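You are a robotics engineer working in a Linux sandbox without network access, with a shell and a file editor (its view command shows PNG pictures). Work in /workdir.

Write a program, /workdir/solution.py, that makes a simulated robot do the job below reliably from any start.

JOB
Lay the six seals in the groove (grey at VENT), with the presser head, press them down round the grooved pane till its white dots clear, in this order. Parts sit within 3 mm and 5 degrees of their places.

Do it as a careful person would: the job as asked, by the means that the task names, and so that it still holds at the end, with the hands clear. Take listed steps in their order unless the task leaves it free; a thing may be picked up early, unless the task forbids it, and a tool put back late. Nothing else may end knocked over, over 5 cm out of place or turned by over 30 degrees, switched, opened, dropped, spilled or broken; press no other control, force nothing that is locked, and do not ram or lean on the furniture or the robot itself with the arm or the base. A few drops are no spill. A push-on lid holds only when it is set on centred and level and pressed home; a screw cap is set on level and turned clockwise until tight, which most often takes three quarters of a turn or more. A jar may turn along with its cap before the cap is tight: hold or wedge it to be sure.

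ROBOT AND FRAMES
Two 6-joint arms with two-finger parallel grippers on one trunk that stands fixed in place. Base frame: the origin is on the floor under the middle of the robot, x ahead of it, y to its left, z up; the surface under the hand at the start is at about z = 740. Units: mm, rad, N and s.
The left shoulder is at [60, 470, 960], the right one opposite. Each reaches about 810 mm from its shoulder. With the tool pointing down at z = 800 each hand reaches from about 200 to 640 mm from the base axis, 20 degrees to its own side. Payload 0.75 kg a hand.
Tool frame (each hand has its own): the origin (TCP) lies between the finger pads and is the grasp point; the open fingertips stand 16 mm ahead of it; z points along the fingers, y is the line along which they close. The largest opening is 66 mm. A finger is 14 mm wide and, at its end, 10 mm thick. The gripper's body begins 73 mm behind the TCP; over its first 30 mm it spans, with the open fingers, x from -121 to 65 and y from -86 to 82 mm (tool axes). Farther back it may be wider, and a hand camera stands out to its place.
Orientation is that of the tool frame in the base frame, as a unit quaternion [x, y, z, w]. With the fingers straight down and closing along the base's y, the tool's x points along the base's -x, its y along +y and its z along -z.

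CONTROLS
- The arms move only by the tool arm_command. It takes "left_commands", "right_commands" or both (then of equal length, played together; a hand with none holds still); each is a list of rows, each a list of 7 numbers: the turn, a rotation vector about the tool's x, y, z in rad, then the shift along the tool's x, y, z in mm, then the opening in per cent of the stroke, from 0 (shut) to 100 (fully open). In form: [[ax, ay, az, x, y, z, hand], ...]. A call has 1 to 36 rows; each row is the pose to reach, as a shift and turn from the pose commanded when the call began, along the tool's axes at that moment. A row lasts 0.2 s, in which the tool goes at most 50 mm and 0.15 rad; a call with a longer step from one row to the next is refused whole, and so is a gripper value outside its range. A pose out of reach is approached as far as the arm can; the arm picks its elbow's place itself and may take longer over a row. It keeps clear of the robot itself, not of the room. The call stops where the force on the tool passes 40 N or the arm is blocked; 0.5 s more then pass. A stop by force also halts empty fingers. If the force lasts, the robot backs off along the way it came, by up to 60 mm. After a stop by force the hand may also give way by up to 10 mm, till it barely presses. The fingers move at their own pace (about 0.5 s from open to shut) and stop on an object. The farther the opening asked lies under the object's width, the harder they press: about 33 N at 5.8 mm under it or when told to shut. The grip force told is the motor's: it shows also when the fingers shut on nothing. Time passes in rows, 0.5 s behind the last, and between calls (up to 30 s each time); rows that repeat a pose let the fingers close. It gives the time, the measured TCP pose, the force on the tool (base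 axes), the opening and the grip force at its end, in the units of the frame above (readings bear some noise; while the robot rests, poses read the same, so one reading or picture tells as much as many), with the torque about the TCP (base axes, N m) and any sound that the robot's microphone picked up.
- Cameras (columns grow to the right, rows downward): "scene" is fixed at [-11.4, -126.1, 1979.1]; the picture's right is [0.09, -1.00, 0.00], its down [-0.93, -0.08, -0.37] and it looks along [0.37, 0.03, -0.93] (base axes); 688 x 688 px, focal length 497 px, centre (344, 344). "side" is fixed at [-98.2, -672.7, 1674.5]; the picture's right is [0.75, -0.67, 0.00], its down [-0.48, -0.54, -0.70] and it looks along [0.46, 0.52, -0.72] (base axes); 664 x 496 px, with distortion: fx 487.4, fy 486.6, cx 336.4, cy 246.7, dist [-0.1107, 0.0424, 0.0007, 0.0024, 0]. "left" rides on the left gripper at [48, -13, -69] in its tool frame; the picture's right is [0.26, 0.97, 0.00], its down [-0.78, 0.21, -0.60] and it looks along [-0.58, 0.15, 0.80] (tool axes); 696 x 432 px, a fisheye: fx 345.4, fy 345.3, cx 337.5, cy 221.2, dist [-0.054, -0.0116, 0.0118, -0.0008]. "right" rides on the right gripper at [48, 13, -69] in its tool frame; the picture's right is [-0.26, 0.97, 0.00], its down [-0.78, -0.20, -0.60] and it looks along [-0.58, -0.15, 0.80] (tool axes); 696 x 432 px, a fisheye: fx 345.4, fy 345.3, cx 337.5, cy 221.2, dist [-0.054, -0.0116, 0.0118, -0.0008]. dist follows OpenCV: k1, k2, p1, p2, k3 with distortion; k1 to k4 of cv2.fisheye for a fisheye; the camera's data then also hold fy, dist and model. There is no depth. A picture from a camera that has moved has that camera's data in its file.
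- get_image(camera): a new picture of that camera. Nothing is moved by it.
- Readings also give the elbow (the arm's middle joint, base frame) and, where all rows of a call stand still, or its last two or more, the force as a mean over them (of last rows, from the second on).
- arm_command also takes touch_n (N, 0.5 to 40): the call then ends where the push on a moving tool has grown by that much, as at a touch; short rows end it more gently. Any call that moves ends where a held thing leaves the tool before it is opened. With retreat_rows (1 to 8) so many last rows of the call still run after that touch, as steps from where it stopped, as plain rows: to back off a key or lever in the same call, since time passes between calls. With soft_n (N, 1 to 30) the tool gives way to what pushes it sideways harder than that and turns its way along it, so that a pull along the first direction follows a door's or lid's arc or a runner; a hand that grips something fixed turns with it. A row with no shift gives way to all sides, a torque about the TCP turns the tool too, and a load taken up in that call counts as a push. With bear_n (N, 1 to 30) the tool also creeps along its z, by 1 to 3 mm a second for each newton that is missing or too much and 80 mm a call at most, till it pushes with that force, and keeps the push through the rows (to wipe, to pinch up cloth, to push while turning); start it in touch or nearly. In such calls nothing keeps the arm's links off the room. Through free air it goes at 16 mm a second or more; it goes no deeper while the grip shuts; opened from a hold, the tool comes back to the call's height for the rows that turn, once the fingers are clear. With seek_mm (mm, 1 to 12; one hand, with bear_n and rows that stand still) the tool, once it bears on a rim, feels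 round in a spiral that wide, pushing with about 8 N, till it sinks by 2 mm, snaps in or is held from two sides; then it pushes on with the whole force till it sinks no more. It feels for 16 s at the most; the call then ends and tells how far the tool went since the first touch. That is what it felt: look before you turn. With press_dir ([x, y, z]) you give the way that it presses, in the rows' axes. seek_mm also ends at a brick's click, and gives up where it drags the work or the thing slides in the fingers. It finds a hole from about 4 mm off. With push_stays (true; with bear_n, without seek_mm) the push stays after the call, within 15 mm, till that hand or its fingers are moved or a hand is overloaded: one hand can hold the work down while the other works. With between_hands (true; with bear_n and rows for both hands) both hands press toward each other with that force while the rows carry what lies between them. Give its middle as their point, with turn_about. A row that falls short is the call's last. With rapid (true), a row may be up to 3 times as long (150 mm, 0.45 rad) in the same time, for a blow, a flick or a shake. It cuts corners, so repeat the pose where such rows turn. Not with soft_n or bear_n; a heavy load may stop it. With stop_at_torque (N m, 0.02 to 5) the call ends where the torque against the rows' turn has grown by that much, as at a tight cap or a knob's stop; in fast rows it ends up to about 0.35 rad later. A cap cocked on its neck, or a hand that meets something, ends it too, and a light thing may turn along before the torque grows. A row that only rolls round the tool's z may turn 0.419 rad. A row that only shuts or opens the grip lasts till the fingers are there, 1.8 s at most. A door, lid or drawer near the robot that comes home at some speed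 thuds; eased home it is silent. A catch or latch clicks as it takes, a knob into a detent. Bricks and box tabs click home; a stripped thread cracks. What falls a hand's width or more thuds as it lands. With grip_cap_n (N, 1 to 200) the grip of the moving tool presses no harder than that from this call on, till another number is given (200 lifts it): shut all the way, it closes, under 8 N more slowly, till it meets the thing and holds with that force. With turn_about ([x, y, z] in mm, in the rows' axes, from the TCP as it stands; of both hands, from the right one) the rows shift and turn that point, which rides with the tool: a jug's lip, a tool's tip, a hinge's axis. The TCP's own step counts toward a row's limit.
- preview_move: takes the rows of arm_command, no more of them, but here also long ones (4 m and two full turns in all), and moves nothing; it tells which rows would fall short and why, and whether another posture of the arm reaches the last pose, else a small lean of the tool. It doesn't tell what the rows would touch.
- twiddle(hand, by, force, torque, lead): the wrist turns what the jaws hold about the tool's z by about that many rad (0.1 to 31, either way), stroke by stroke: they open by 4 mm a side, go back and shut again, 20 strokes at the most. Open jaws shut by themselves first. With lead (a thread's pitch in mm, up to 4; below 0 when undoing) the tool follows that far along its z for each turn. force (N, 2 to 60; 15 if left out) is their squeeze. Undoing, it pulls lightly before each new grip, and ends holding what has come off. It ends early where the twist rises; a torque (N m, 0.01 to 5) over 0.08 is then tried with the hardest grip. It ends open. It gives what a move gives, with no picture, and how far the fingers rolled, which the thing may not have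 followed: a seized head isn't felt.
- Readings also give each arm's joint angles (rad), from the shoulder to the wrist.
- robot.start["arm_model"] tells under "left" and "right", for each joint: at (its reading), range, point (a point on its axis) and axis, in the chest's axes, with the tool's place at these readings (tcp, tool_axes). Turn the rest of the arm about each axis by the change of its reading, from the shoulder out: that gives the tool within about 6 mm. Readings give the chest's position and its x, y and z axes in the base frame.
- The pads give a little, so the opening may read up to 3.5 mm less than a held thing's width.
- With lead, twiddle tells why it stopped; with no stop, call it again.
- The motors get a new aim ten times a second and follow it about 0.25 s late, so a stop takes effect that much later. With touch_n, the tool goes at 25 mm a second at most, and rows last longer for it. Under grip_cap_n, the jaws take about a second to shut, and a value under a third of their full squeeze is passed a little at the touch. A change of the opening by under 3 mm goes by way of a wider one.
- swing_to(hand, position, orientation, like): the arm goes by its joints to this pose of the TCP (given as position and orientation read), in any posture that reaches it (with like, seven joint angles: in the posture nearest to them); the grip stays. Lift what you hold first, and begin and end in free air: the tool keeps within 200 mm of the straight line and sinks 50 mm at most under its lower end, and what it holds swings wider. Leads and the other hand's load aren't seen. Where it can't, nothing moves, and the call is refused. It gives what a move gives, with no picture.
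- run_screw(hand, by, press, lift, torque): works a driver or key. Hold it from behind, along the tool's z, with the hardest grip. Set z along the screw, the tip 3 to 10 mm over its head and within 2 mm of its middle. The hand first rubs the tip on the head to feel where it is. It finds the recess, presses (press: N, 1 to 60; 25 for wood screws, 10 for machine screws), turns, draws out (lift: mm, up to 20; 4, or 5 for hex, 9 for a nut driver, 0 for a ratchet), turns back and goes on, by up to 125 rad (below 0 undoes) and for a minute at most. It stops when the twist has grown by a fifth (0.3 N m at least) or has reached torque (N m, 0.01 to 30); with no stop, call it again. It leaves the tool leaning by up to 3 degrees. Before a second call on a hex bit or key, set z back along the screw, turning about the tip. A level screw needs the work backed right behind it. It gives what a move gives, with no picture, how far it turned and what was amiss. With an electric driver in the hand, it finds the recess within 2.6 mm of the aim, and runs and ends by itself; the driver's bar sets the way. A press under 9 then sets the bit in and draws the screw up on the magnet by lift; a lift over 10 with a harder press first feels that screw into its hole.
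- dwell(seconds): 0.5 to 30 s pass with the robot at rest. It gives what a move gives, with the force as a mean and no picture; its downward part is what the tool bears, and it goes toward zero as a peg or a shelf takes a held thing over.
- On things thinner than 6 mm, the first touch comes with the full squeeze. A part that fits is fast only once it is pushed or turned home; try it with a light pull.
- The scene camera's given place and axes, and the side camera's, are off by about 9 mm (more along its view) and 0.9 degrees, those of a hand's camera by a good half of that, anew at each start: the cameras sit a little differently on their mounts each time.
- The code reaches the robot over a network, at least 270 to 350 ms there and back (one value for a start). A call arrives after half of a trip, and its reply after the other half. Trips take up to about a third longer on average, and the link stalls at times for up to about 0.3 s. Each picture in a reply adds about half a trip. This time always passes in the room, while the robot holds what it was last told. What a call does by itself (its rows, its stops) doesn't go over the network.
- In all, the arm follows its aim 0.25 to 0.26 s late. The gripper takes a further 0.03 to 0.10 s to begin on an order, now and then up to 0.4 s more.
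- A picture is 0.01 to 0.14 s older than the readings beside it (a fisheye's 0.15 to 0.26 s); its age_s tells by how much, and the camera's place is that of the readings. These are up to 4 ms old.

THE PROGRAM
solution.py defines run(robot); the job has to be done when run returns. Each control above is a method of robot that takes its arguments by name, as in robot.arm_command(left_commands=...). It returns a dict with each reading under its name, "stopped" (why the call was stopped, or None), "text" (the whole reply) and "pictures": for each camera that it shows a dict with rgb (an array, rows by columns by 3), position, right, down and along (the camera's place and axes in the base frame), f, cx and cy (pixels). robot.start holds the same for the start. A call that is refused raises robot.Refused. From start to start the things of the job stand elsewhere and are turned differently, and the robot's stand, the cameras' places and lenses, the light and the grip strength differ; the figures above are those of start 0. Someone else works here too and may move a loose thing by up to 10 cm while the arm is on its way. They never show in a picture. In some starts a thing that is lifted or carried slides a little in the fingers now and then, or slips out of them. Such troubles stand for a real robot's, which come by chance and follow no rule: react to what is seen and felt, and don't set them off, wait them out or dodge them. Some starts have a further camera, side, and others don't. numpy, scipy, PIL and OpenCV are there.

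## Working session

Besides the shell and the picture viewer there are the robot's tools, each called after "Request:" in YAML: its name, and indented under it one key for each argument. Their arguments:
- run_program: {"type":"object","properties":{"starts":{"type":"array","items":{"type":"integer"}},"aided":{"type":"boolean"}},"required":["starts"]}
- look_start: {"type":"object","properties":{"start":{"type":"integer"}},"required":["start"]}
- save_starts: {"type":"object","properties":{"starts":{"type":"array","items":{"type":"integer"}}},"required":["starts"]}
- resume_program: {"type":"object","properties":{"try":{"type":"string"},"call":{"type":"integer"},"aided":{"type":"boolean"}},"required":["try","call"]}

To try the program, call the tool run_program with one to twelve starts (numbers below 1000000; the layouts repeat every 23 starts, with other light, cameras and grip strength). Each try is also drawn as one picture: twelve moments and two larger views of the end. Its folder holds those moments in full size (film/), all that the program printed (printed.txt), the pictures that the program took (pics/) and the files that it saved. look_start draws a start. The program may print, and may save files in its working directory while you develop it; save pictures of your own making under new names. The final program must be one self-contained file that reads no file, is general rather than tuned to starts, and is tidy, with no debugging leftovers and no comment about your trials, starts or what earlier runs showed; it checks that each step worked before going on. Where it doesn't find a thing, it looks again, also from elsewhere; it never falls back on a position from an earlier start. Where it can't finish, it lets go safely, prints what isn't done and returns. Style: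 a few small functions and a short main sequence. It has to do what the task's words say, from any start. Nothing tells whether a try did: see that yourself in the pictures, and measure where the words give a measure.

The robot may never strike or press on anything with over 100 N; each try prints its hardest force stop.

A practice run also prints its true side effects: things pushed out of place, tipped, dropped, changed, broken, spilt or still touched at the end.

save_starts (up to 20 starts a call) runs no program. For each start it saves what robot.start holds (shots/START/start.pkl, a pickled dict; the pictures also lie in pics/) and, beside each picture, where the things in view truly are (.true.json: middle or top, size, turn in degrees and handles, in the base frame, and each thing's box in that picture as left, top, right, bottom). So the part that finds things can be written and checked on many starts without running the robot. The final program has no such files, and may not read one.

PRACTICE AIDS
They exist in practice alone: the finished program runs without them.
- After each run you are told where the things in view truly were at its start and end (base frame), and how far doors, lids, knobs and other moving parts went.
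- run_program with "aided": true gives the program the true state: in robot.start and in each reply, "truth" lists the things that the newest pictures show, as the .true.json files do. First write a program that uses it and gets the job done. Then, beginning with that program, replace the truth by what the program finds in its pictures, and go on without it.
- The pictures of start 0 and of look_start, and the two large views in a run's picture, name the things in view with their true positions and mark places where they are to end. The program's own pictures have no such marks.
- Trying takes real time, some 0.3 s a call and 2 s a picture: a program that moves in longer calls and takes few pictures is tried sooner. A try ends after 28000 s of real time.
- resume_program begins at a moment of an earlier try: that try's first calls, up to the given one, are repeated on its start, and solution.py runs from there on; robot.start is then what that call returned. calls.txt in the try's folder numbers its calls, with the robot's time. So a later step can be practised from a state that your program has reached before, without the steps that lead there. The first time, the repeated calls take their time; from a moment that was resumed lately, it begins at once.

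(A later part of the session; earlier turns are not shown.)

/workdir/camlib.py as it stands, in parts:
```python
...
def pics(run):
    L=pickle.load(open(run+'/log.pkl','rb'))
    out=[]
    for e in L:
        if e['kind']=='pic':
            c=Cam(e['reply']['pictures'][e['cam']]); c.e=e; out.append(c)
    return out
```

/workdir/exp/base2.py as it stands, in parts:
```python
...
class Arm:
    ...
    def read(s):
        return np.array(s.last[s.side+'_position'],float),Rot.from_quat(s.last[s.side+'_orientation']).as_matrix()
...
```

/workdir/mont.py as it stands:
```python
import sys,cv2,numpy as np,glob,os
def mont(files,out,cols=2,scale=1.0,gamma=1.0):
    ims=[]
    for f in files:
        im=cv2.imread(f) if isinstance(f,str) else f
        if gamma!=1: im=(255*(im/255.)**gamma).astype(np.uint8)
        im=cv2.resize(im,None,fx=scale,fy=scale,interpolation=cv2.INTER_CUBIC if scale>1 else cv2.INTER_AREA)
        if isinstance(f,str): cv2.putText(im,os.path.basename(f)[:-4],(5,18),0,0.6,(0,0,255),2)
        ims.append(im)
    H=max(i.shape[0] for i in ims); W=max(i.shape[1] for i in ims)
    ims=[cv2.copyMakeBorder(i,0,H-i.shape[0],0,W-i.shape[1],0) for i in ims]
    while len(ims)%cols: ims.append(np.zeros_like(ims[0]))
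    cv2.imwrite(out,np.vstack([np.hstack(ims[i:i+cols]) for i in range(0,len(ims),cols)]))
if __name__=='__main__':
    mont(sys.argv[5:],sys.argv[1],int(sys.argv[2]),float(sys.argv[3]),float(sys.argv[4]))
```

```bash
cd /workdir; cat runs/006_start14/out.txt | sed 's/  */ /g' | cut -c1-230; python3 -c "
from camlib import *
from mont import mont
C=pics('runs/006_start14')
print([(i,c.e['tag']) for i,c in enumerate(C)])
mont([C[i].rgb[:,:,::-1] for i in (13,14,17,19,22,28)],'v/a.png',2,1.3,0.7)
"
```

```text
 l 2.8 [420. 331. 900.] err [-0.5 -0.9 0.3] [-0.1 0. 0.5] lag [ 3 12 9 7 -10 -1] F [2.9, 0.6, 5.2] w 65.9 0.0 
fingers 100 65.9 0.0 [419. 330.1 899.6] 
fingers 70 46.3 0.0 [418.9 329.7 898.9] 
fingers 40 25.9 0.1 [418.4 330.1 898.3] 
fingers 18 11.9 0.0 [418.1 330. 897.9] 
fingers 0 0.0 26.3 [418.1 330.1 897.6] 
fingers 100 66.0 0.0 [418.1 330.1 897.4] 
 r 25.1 [ 400. -250. 850.] err [-0.6 1.3 0.6] [ 0.5 -0. 0.4] lag [ -4 -20 7 -9 -5 5] F [10.5, 6.6, -2.7] w 66.0 0.0 
fingers 100 66.0 0.1 [ 399.2 -249. 850.7] 
fingers 70 46.0 0.1 [ 399.1 -249.3 850.8] 
fingers 40 26.0 0.1 [ 399. -249.4 851. ] 
fingers 18 12.0 0.0 [ 399.1 -249.5 851.3] 
fingers 0 0.0 25.7 [ 399.2 -249.4 851.4] 
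fingers 100 65.7 0.0 [ 399.3 -249.4 851.6] 
 l 49.3 [367. 634. 850.] err [ 1. -0. -0.2] [-0. -0.2 -0.6] lag [ -4 -25 10 -13 -6 5] F [7.7, 3.5, -3.7] w 66.0 0.0 
 l 58.6 [367. 634. 780.] err [-1.9 -1.7 -2.8] [-0.8 0.3 0.4] lag [ -2 5 8 122 -15 -123] F [0.7, 2.0, -0.1] w 66.0 0.1 
 l 67.2 [367. 634. 790.] err [ 1.4 -2.5 0. ] [-0.5 -0.2 -0.5] lag [ 1 8 -5 -25 0 16] F [-5.8, -2.5, 3.0] w 66.0 0.0 
 l 74.5 [340.7 687.9 775. ] err [11.2 -5.1 2.5] [-2.2 -1.8 3.1] lag [ -7 2 -7 -10 -5 7] F [-6.6, -8.7, 3.1] w 66.0 0.0 
 l 82.6 [360.9 646.6 800. ] err [ 0.1 -0.8 -1.4] [-0.2 -0.2 -0.6] lag [ 3 -27 6 -26 -6 21] F [9.5, 7.5, -4.7] w 66.0 0.0 
touch l 85.0 [360.9 646.6 775. ] err [ 1.4 -0.8 1.5] [-0.1 -0.2 -0.6] lag [ 1 8 10 -28 -12 25] F [1.6, 0.9, 4.6] w 66.0 0.1 
touch l 86.3 [360.9 646.6 768. ] err [0. 0.2 0.6] [-0. -0.3 -0.2] lag [ -3 10 6 -29 -7 28] F [1.9, -0.2, 4.0] w 66.0 0.2 
touch l 87.6 [360.9 646.6 764. ] err [0.6 0.1 0.2] [ 0. -0.3 -0.2] lag [ 2 10 -9 -32 -3 31] F [-8.0, -3.7, 5.0] w 66.0 0.1 
touch l 88.8 [360.9 646.6 761. ] err [ 1. -0.1 0.1] [ 0. -0.3 -0.3] lag [ 2 9 -8 -32 -3 31] F [-7.0, -3.0, 4.8] w 66.0 0.1 
touch l 90.1 [360.9 646.6 758. ] err [1.3 0. 1.1] [-0. -0.3 -0.1] lag [ 2 11 -7 -33 -7 31] F [-7.4, -3.8, 4.3] w 66.0 0.1 
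touch l 91.4 [360.9 646.6 755. ] err [ 1.6 -0. 1. ] [-0. -0.4 -0.2] lag [ 2 10 -6 -34 -7 31] F [-6.6, -3.7, 4.9] w 66.0 0.0 
touch l 92.7 [360.9 646.6 752. ] err [1.9 0.3 1.9] [ 0.1 -0.2 -0.2] lag [ 0 12 -2 -27 -11 24] F [-7.3, -2.9, 11.1] w 66.0 0.1 
touch l 94.0 [360.9 646.6 749. ] err [2.1 0.7 4.6] [ 0.2 -0.3 -0.2] lag [ -5 20 10 -26 -16 24] F [2.7, 0.7, 22.2] w 66.0 0.0 
touch l 95.2 [360.9 646.6 746. ] err [2.1 0.7 7.6] [ 0.2 -0.4 -0.2] lag [ -5 29 9 -26 -23 24] F [-0.4, -0.3, 27.5] w 66.0 0.4 
 l 97.0 [360.9 646.6 780. ] err [ 0.3 -0. -1.2] [ 0. -0.2 0.4] lag [ -3 -28 7 -29 6 21] F [8.6, 3.2, -6.6] w 66.0 0.1 
 l 98.7 [360.9 646.6 763. ] err [-0.2 0.1 0.5] [ 0. -0.3 -0.7] lag [ -2 11 3 -30 -4 23] F [3.2, 1.3, 4.6] w 66.0 0.0 
fingers 0 10.7 33.5 [360. 646.4 762.9] 
 TRUTH [([365.0, 633.0, 748.0], 114.0, 0, [740.0, 756.0])]
 l 104.2 [360.9 646.6 850. ] err [-1.6 1.4 -1.9] [0.4 0.2 0.2] lag [ 3 -29 -11 -17 9 14] F [-1.4, -0.6, -8.3] w 10.7 33.4 
 TRUTH [([364.0, 633.0, 832.0], 115.0, 0, [824.0, 841.0])]
 l 109.4 [359. 345. 850.] err [ 2.1 -0.3 3.4] [-0.1 -0.9 1. ] lag [ 0 -18 6 6 -3 -5] F [11.6, -3.4, -3.6] w 10.7 32.9 
 TRUTH [([362.0, 333.0, 833.0], 90.0, 2, [823.0, 843.0])]
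 l 111.7 [359. 345. 810.] err [2.3 0.1 2. ] [-0.1 -0.1 1.2] lag [ -1 12 12 2 -11 -3] F [1.7, -1.9, 5.5] w 10.7 32.5 
 TRUTH [([362.0, 334.0, 792.0], 90.0, 2, [782.0, 802.0])]
 l 113.7 [359. 345. 800.] err [ 0.7 -0. 0.9] [-0.1 0. 0.6] lag [ 3 12 12 -1 -11 0] F [3.0, -1.5, 5.2] w 10.7 32.3 
 l 115.0 [359. 345. 797.] err [1.4 2.6 0.4] [ 0.6 -0.4 -1. ] lag [ 2 13 9 0 -7 4] F [1.1, 1.1, 7.8] w 10.7 32.8 
 TRUTH [([361.0, 337.0, 778.0], 88.0, 3, [768.0, 788.0])]
 l 116.8 [359. 345. 793.] err [1.2 1.5 3.1] [ 0.2 -0.6 -0.1] lag [ 3 23 7 15 -9 -4] F [-3.9, 3.4, 14.6] w 10.7 33.2 
 TRUTH [([361.0, 336.0, 777.0], 89.0, 2, [769.0, 786.0])]
 l 118.6 [359. 345. 790.] err [2.2 0.7 5.9] [ 0.1 -0.6 0.2] lag [ 4 30 -8 12 -18 -7] F [-14.2, 8.4, 18.9] w 10.7 32.8 
 TRUTH [([362.0, 335.0, 778.0], 90.0, 0, [770.0, 785.0])]
 l 120.4 [359. 345. 787.] err [2.6 0.2 6.8] [-0.1 -1.1 0.1] lag [ 4 35 7 12 -10 -7] F [-2.2, 2.7, 22.4] w 10.8 33.7 
 TRUTH [([362.0, 335.0, 778.0], 90.0, 1, [770.0, 785.0])]
 l 122.2 [359. 345. 784.] err [ 3. -0.2 8.6] [-0.2 -1.1 0.3] lag [ 4 39 -10 10 -15 -8] F [-15.6, 7.4, 23.3] w 10.8 32.9 
 TRUTH [([363.0, 335.0, 778.0], 90.0, 1, [770.0, 785.0])]
 l 124.3 [359. 345. 781.] err [ 3.9 -0.9 10.3] [-0.4 -1.2 0.4] lag [ 5 43 -8 6 -19 -7] F [-13.6, 7.0, 27.0] w 10.8 32.5 
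 TRUTH [([363.0, 334.0, 778.0], 90.0, 1, [770.0, 785.0])]
fingers 50 33.2 0.6 [363.3 343.8 786.7] stopped in row 1 (left hand): the force on the tool passed its limit at 40 N (the readings are from after the stop); the commanded pose is now the measured one
 TRUTH [([364.0, 334.0, 778.0], 90.0, 0, [770.0, 786.0])]
 l 128.2 [359. 345. 830.] err [0.7 1.9 8.2] [ 0.1 -0.9 0.4] lag [ -1 5 -13 13 -5 -10] F [-1.1, 0.6, -7.9] w 65.7 0.0 
 TRUTH [([364.0, 334.0, 778.0], 90.0, 0, [770.0, 786.0])]
1.8000000000000114 [-5.7 1.4 36.2] [0.365, 0.066, 0.0, 2.154, 0.068, 0.923, -1.187] [0.367, 0.145, 0.0, 2.204, 0.072, 0.754, -1.194] .01, -0.03]
right_gripper_width: 65.7
right_finger_force: 0.0
right_joint angles: [0.571, 0.342, 0.0, 1.836, 0.01, 0.956, 0.56]
right_elbow: [194.1, -381.3, 1224.6]
chest position: [0.1, -0.0, 960.0]
chest axes: [[1.0, 0.0, 0.0], [0.0, 1.0, 0.0], [0.0, 0.0, 1.0]]
stops so far: 1, the hardest at 40 N
[(0, 'fingers'), (1, 'fingers'), (2, 'fingers'), (3, 'fingers'), (4, 'fingers'), (5, 'fingers'), (6, 'fingers'), (7, 'fingers'), (8, 'fingers'), (9, 'fingers'), (10, 'fingers'), (11, 'fingers'), (12, 'vent'), (13, 'vent'), (14, 'vent'), (15, 'vent'), (16, 'touch'), (17, 'pre'), (18, 'held'), (19, 'held'), (20, 'held'), (21, 'held'), (22, 'held'), (23, 'held'), (24, 'held'), (25, 'held'), (26, 'held'), (27, 'held'), (28, 'rel'), (29, 'rel')]
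```

View /workdir/v/a.png

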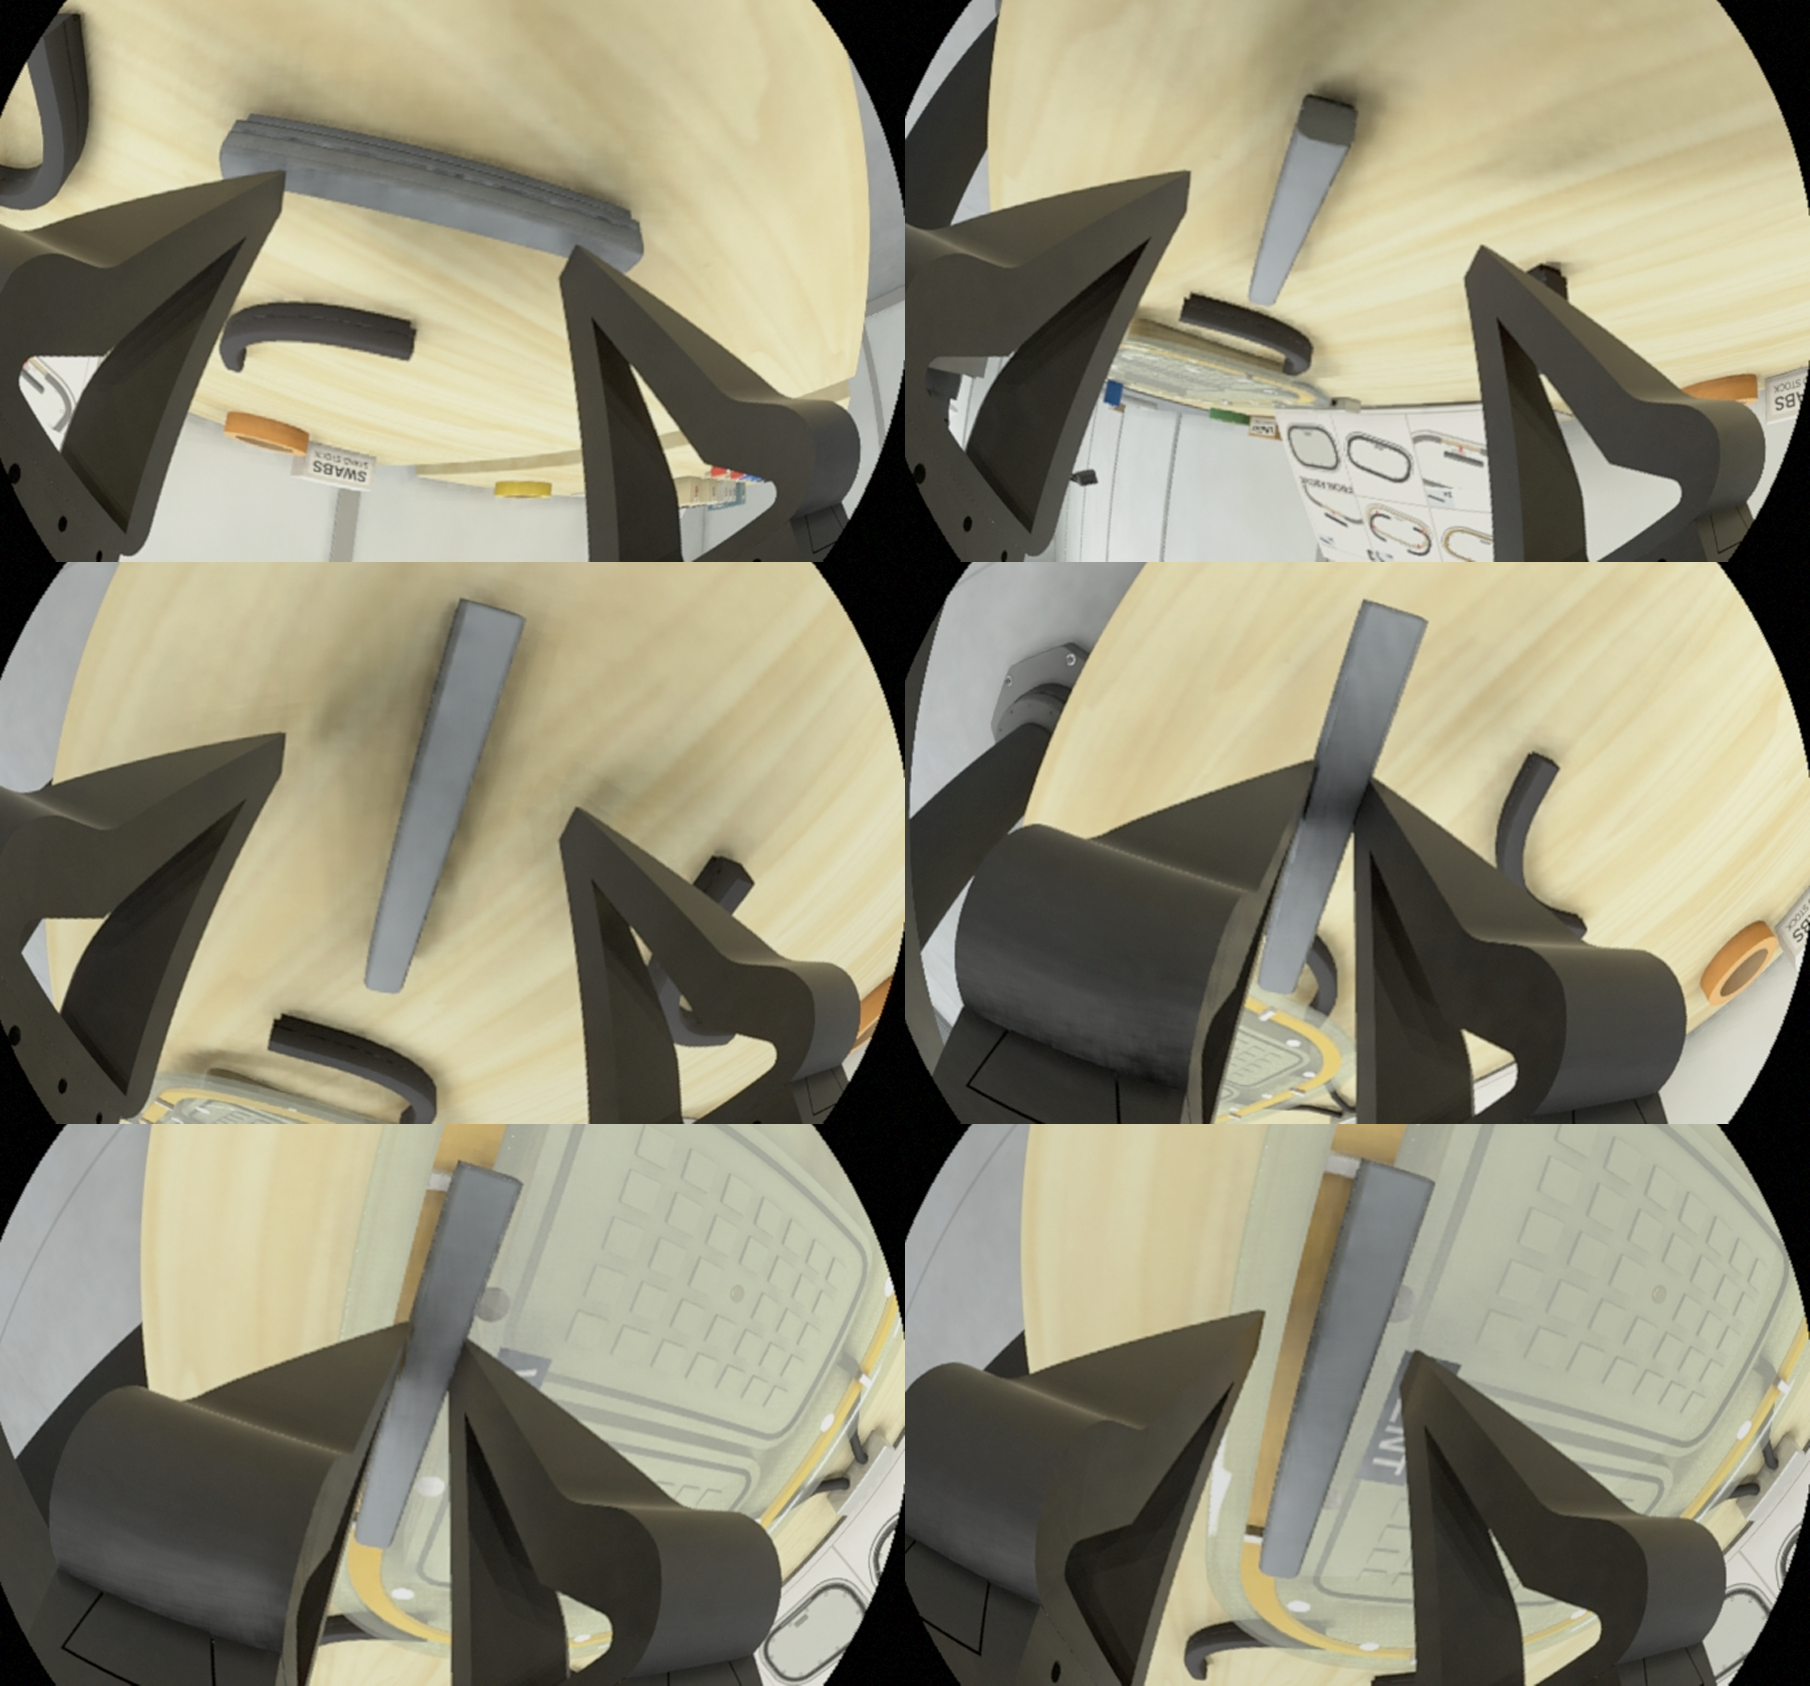

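```bash
cd /workdir; python3 -c "
from camlib import *
from mont import mont
C=pics('runs/006_start14')
z=lambda i,x,y,w,s:cv2.resize(C[i].rgb[y:y+w,x:x+w,::-1],None,fx=s,fy=s,interpolation=cv2.INTER_CUBIC)
mont([z(14,285,55,75,7),z(13,155,75,75,7),z(13,435,145,75,7),z(29,300,0,175,3),z(0,160,105,105,5),z(0,400,170,105,5)],'v/a.png',3,1,0.7)
"
```

```text
(no output)
```

View /workdir/v/a.png

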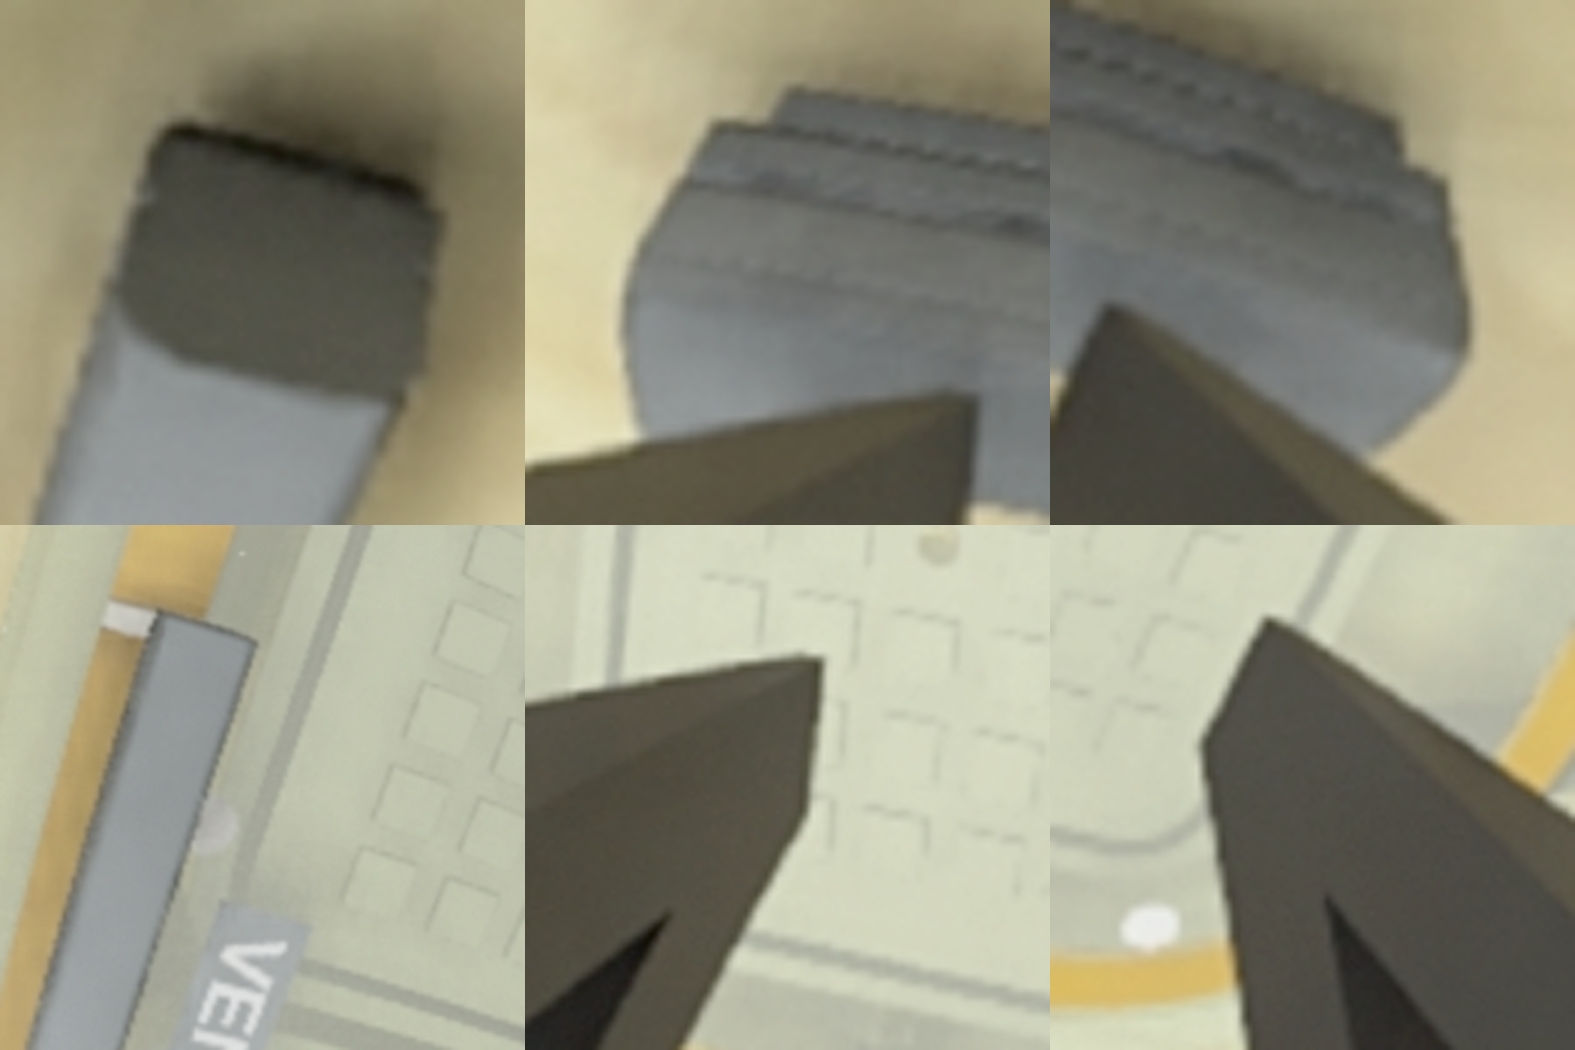

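```bash
cd /workdir; mkdir -p src; cat > src/a_head.py <<'EOF'
"""Lays six seals in the groove of a pane and presses them down with the presser head.

The fixed camera finds the things. Each hand's camera then measures them by fitting
their outlines, and the same fits calibrate the arms. Units: mm and rad. Poses are 4 x 4.
"""
import itertools

import cv2
import numpy as np
from scipy.ndimage import gaussian_filter1d
from scipy.optimize import least_squares
from scipy.spatial.transform import Rotation

DEG = np.pi / 180
PANE_TOP = 30.0                         # above the table
PANE_HALF = np.array([109.0, 164.0])
GROOVE_HALF = np.array([90.0, 145.0])   # of the groove's middle line
GROOVE_WIDTH, GROOVE_DEPTH, BEND = 12.5, 4.0, 70.0
SEAL_HEIGHT = 15.5
HALF_LENGTH = {"corner": 74.0, "straight": 54.0, "vent": 54.0}
DISC_RADIUS, DISC_TOP, KNOB_RADIUS, KNOB_TOP = 28.0, 14.0, 15.0, 58.0
FINGERTIP = 16.0                        # ahead of the TCP
STROKE = 66.0
SIGNS = list(itertools.product((1, -1), repeat=2))
DOTS = np.array([[sx * x, sy * y, 0] for sx, sy in SIGNS
                 for x, y in ((75.5, 30.0), (71.5, 94.8), (31.9, 128.9))])


class Trouble(Exception):
    """A step did not work."""


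# ---------------------------------------------------------------- poses

def pose(shift=(0, 0, 0), turn=(0, 0, 0)):
    T = np.eye(4)
    T[:3, :3] = cv2.Rodrigues(np.array(turn, float))[0]
    T[:3, 3] = shift
    return T


def flat(x, y, z, yaw):
    return pose((x, y, z), (0, 0, yaw))


def inv(T):
    return np.linalg.inv(T)


def apply(T, points):
    return np.asarray(points, float) @ T[:3, :3].T + T[:3, 3]


def turn_of(T):
    return Rotation.from_matrix(T[:3, :3]).as_rotvec()


def yaw_of(T):
    return np.arctan2(T[1, 0], T[0, 0])


def raised(T, height):
    return pose((0, 0, height)) @ T


def unit(v):
    return v / (np.linalg.norm(v, axis=-1, keepdims=True) + 1e-12)


EOF
cat > src/b_view.py <<'EOF'
# ---------------------------------------------------------------- pictures

class View:
    """A picture with its lens and the camera's pose."""

    def __init__(self, picture):
        self.rgb = cv2.GaussianBlur(picture["rgb"].astype(np.float32), (0, 0), 0.7)
        u, _, v = np.linalg.svd(np.array([picture[k] for k in ("right", "down", "along")]).T)
        self.camera = pose(picture["position"])
        self.camera[:3, :3] = u @ v
        self.focal = np.array([picture["f"], picture.get("fy", picture["f"])])
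        self.centre = np.array([picture["cx"], picture["cy"]])
        self.model, self.dist = picture.get("model"), picture.get("dist")
        self.hidden = np.ones(self.rgb.shape[:2], np.uint8)
        self.hidden[2:-2, 2:-2] = 0
        if self.model == "fisheye":
            rows, cols = np.indices(self.hidden.shape)
            self.hidden[np.hypot(cols - self.centre[0], rows - self.centre[1]) > 0.95 * self.focal[0]] = 1

    def project(self, points, frame=np.eye(4)):
        q = apply(inv(self.camera) @ frame, points)
        if self.model == "fisheye":
            r = np.hypot(q[..., 0], q[..., 1]) + 1e-9
            t = np.minimum(np.arctan2(r, q[..., 2]), 1.4)
            xy = q[..., :2] * (t * np.polyval([*self.dist[::-1], 1], t * t) / r)[..., None]
        else:
            xy = q[..., :2] / np.maximum(q[..., 2:], 1.0)
            if self.model == "radial":
                r2 = np.minimum((xy ** 2).sum(-1, keepdims=True), 2.0)
                xy = xy * (1 + self.dist[0] * r2 + self.dist[1] * r2 ** 2)
        return xy * self.focal + self.centre

    def sample(self, pixels):
        """Colours at a 2D array of pixel positions, and which of them are in plain sight."""
        at = pixels.astype(np.float32)
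        hidden = cv2.remap(self.hidden, at, None, cv2.INTER_NEAREST, borderValue=1)
        return cv2.remap(self.rgb, at, None, cv2.INTER_LINEAR), hidden == 0

    def hide(self, pieces, frame, margin=3):
        """Marks what convex pieces of a body cover."""
        for piece in self.project(pieces, frame):
            hull = cv2.convexHull(np.round(piece).astype(np.int32))
            cv2.fillConvexPoly(self.hidden, hull, 1)
            cv2.polylines(self.hidden, [hull], True, 1, 2 * margin)


def find_edges(view, frame, outline, reach):
    """Looks across each outline point for the step in colour that belongs to it."""
    points, tangents, outward, colour = outline
    at = view.project(points, frame)
    along = view.project(points + 0.1 * tangents, frame) - at
    out = view.project(points + 0.1 * outward, frame) - at
    normals = unit(along[:, ::-1] * [1, -1])
    scale = (normals * out).sum(1) / 0.1
    normals *= np.sign(scale)[:, None]
    span = np.maximum(reach * np.abs(scale), 2.0)
    steps = np.arange(-span.max() - 3, span.max() + 3, 0.5)
    rgb, seen = view.sample(at[:, None] + steps[None, :, None] * normals[:, None])
    drop = -2 * gaussian_filter1d((rgb * colour[:, None]).sum(2), 1.5, axis=1, order=1)
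    seen = cv2.erode(seen.astype(np.uint8), np.ones((1, 7), np.uint8)) > 0
    score = drop * seen * np.maximum(1 - 0.5 * (steps / span[:, None]) ** 2, 0) * (abs(steps) < span[:, None])
    score[:, 1:-1] *= (drop[:, 1:-1] >= drop[:, :-2]) & (drop[:, 1:-1] >= drop[:, 2:])
    rows, best = np.arange(len(at)), np.clip(score.argmax(1), 1, len(steps) - 2)
    a, b, c = (drop[rows, best + k] for k in (-1, 0, 1))
    offset = steps[best] + 0.25 * np.clip((a - c) / np.minimum(a - 2 * b + c, -1e-6), -1, 1)
    in_sight = seen[:, len(steps) // 2]
    return at + offset[:, None] * normals, normals, score[rows, best] > 2.5, in_sight


def fit(view, start, outline_of, doubt, reaches, pivot=np.eye(4)):
    """Fits a body's pose to the edges in a picture.

    doubt tells how far each of the six coordinates (about pivot) may differ from start.
    Gives the pose, the share of the outline in sight that matches, and its number of points.
    """
    doubt, x = np.array(doubt, float), np.zeros(6)

    def placed(x):
        return start @ pivot @ pose(x[:3], x[3:]) @ inv(pivot)

    for reach in reaches:
        outline = outline_of(inv(placed(x * doubt)) @ view.camera[:, 3])
        edges, normals, found, in_sight = find_edges(view, placed(x * doubt), outline, reach)

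        def misses(x):
            gap = view.project(outline[0][found], placed(x * doubt)) - edges[found]
            return (gap * normals[found]).sum(1)

        for _ in range(6):
            r = misses(x)
            slope = np.array([misses(x + 1e-3 * e) - r for e in np.eye(6)]).T / 1e-3
            weight = 1 / (1 + (r / max(0.6, 0.5 * reach)) ** 2)
            x = x - np.linalg.solve(slope.T * weight @ slope + np.eye(6), slope.T @ (weight * r) + x)
    matched = int((np.abs(misses(x)) < 1.0).sum())
    return placed(x * doubt), matched / max(in_sight.sum(), matched, 1), matched


EOF
cat > src/c_shapes.py <<'EOF'
# ---------------------------------------------------------------- shapes
# An outline is: points, tangents, outward directions, and a colour mix that is higher inside.

ORANGE, WHITE, DARK = np.array([1.0, 0, -1]), np.array([0, 0, 1.0]), np.array([-1.0, 0, 0])
GREY, BLUE = np.array([-1.5, 0, 0.7]), np.array([-1.0, 0, 0.6])
UP = np.array([0, 0, 1.0])
PROFILE = np.array([[5.2, 0], [6, 4.5], [6, 13], [5.3, 14.8], [3.5, SEAL_HEIGHT]])
PROFILE = np.vstack([PROFILE, PROFILE[::-1] * [-1, 1]])
FINGER = np.array([[4.5, 0, 16], [-4.5, 0, 16], [-20, 0, -30], [20, 15, -30]])


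def joined(parts):
    columns = zip(*(np.broadcast_arrays(*map(np.atleast_2d, part)) for part in parts))
    return [np.vstack(column) for column in columns]


def station(kind, s):
    """The frame s along a seal from its middle: x along it, y into its bend, z up from its foot."""
    bend = np.clip(s / BEND, -np.pi / 4, np.pi / 4) if kind == "corner" else 0.0
    return flat(BEND * np.sin(bend), BEND * (1 - np.cos(bend)), 0, bend) @ pose((s - BEND * bend, 0, 0))


STATIONS = {kind: np.array([station(kind, s) for s in np.linspace(-half, half, int(half / 1.5) + 1)])
            for kind, half in HALF_LENGTH.items()}


def make_slots():
    """The seals' places in the pane's frame, in the leaflet's order. VENT is at -x."""
    middle = GROOVE_HALF - BEND * (1 - np.sqrt(0.5))
    slots = [("corner", flat(*middle * (sx, sy), -GROOVE_DEPTH, np.arctan2(sx, -sy))) for sx, sy in SIGNS]
    return slots + [("straight", flat(GROOVE_HALF[0], 0, -GROOVE_DEPTH, np.pi / 2)),
                    ("vent", flat(-GROOVE_HALF[0], 0, -GROOVE_DEPTH, -np.pi / 2))]


SLOTS = make_slots()
GROOVE = np.concatenate([slot @ STATIONS[kind][2:-2:2] for kind, slot in SLOTS])


def circle(count):
    angles = np.arange(count) * 2 * np.pi / count
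    return np.c_[np.cos(angles), np.sin(angles), np.zeros(count)]


def pane_outline(eye=None):
    """The groove's two edges, the white dots and the white dividers."""
    middle, along, inward = GROOVE[:, :3, 3], GROOVE[:, :3, 0], GROOVE[:, :3, 1]
    parts = [(middle + side * GROOVE_WIDTH / 2 * inward, along, side * inward, ORANGE) for side in (1, -1)]
    parts += [(dot + 4.5 * circle(12), np.cross(UP, circle(12)), circle(12), WHITE) for dot in DOTS]
    for (kind, slot), end in itertools.product(SLOTS, (1, -1)):
        wall = slot @ station(kind, end * (HALF_LENGTH[kind] - 1))
        across = [[0, y, GROOVE_DEPTH - 0.4] for y in (-4.5, -1.5, 1.5, 4.5)]
        parts.append((apply(wall, across), wall[:3, 1], -end * wall[:3, 0], WHITE))
    return joined(parts)


def sections(kind):
    """The corners of a seal's cross-section at each of its stations."""
    return np.array([apply(frame, np.c_[np.zeros(len(PROFILE)), PROFILE]) for frame in STATIONS[kind]])


def seal_pieces(kind):
    rings = sections(kind)
    return np.concatenate([rings[:-1], rings[1:]], axis=1)


def seal_outline(kind):
    """Gives the function that tells a seal's silhouette as seen from an eye."""
    frames, rings, colour = STATIONS[kind], sections(kind)[1:-1], GREY if kind == "vent" else DARK

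    def outline(eye):
        along, rays = frames[1:-1, :3, 0], unit(rings - eye[:3])
        across = unit(np.cross(along, rays.mean(1)))
        spread = (rays * across[:, None]).sum(2)
        parts = [(rings[np.arange(len(rings)), (side * spread).argmax(1)], along, side * across, colour)
                 for side in (1, -1)]
        for end, frame in ((-1, frames[0]), (1, frames[-1])):
            if end * apply(inv(frame), eye[:3])[0] < 0:
                top = apply(frame, [[0, y, SEAL_HEIGHT] for y in np.linspace(-3, 3, 7)])
            else:
                top = apply(frame, [[0, y, 4.5] for y in np.linspace(-4, 4, 7)])
            parts.append((top, frame[:3, 1], end * frame[:3, 0], colour))
        return joined(parts)

    return outline


EOF
cat > lib.py <<'EOF'
import pickle,glob,sys,os
for _f in sorted(glob.glob('/workdir/src/[a-y]_*.py')): exec(compile(open(_f).read(),_f,'exec'))
np.set_printoptions(precision=2, suppress=True, linewidth=200)
from mont import mont
def oldpics(run):
    out=[]
    for e in pickle.load(open(run+'/log.pkl','rb')):
        if e['kind']=='pic':
            v=View(e['reply']['pictures'][e['cam']]); v.e=e; v.raw=e['reply']['pictures'][e['cam']]['rgb']; out.append(v)
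    return out
def draw(v,items,s=2,gamma=0.7,hid=True):
    im=(255*(np.clip(v.raw,0,255)/255.)**gamma).astype(np.uint8)[:,:,::-1].copy()
    if hid: im[v.hidden>0]=im[v.hidden>0]//2+np.array([60,0,60],np.uint8)
    im=cv2.resize(im,None,fx=s,fy=s,interpolation=cv2.INTER_CUBIC)
    for T,ol in items:
        P=ol(inv(T)@v.camera[:,3])[0]
        for p in v.project(P,T): cv2.circle(im,tuple(np.round(((p+.5)*s-.5)*16).astype(int).tolist()),20,(0,0,255),-1,cv2.LINE_AA,4)
    return im
EOF
cat > fing1.py <<'EOF'
from lib import *
V=oldpics('runs/006_start14')
st=pickle.load(open('shots/14/start.pkl','rb'))
ims=[]
for i in (0,2,3,6,8,9):
    v=V[i]; im=draw(v,[],1.3,0.6,False)
    for x in range(0,696,50):
        cv2.line(im,(int(x*1.3),0),(int(x*1.3),562),(255,128,0),1); cv2.putText(im,str(x),(int(x*1.3)+2,12),0,0.4,(0,0,255))
    for y in range(0,432,50):
        cv2.line(im,(0,int(y*1.3)),(905,int(y*1.3)),(255,128,0),1); cv2.putText(im,str(y),(2,int(y*1.3)+12),0,0.4,(0,0,255))
    ims.append(im)
mont(ims[:4],'v/a.png',2)
EOF
python3 fing1.py
```

```text
(no output)
```

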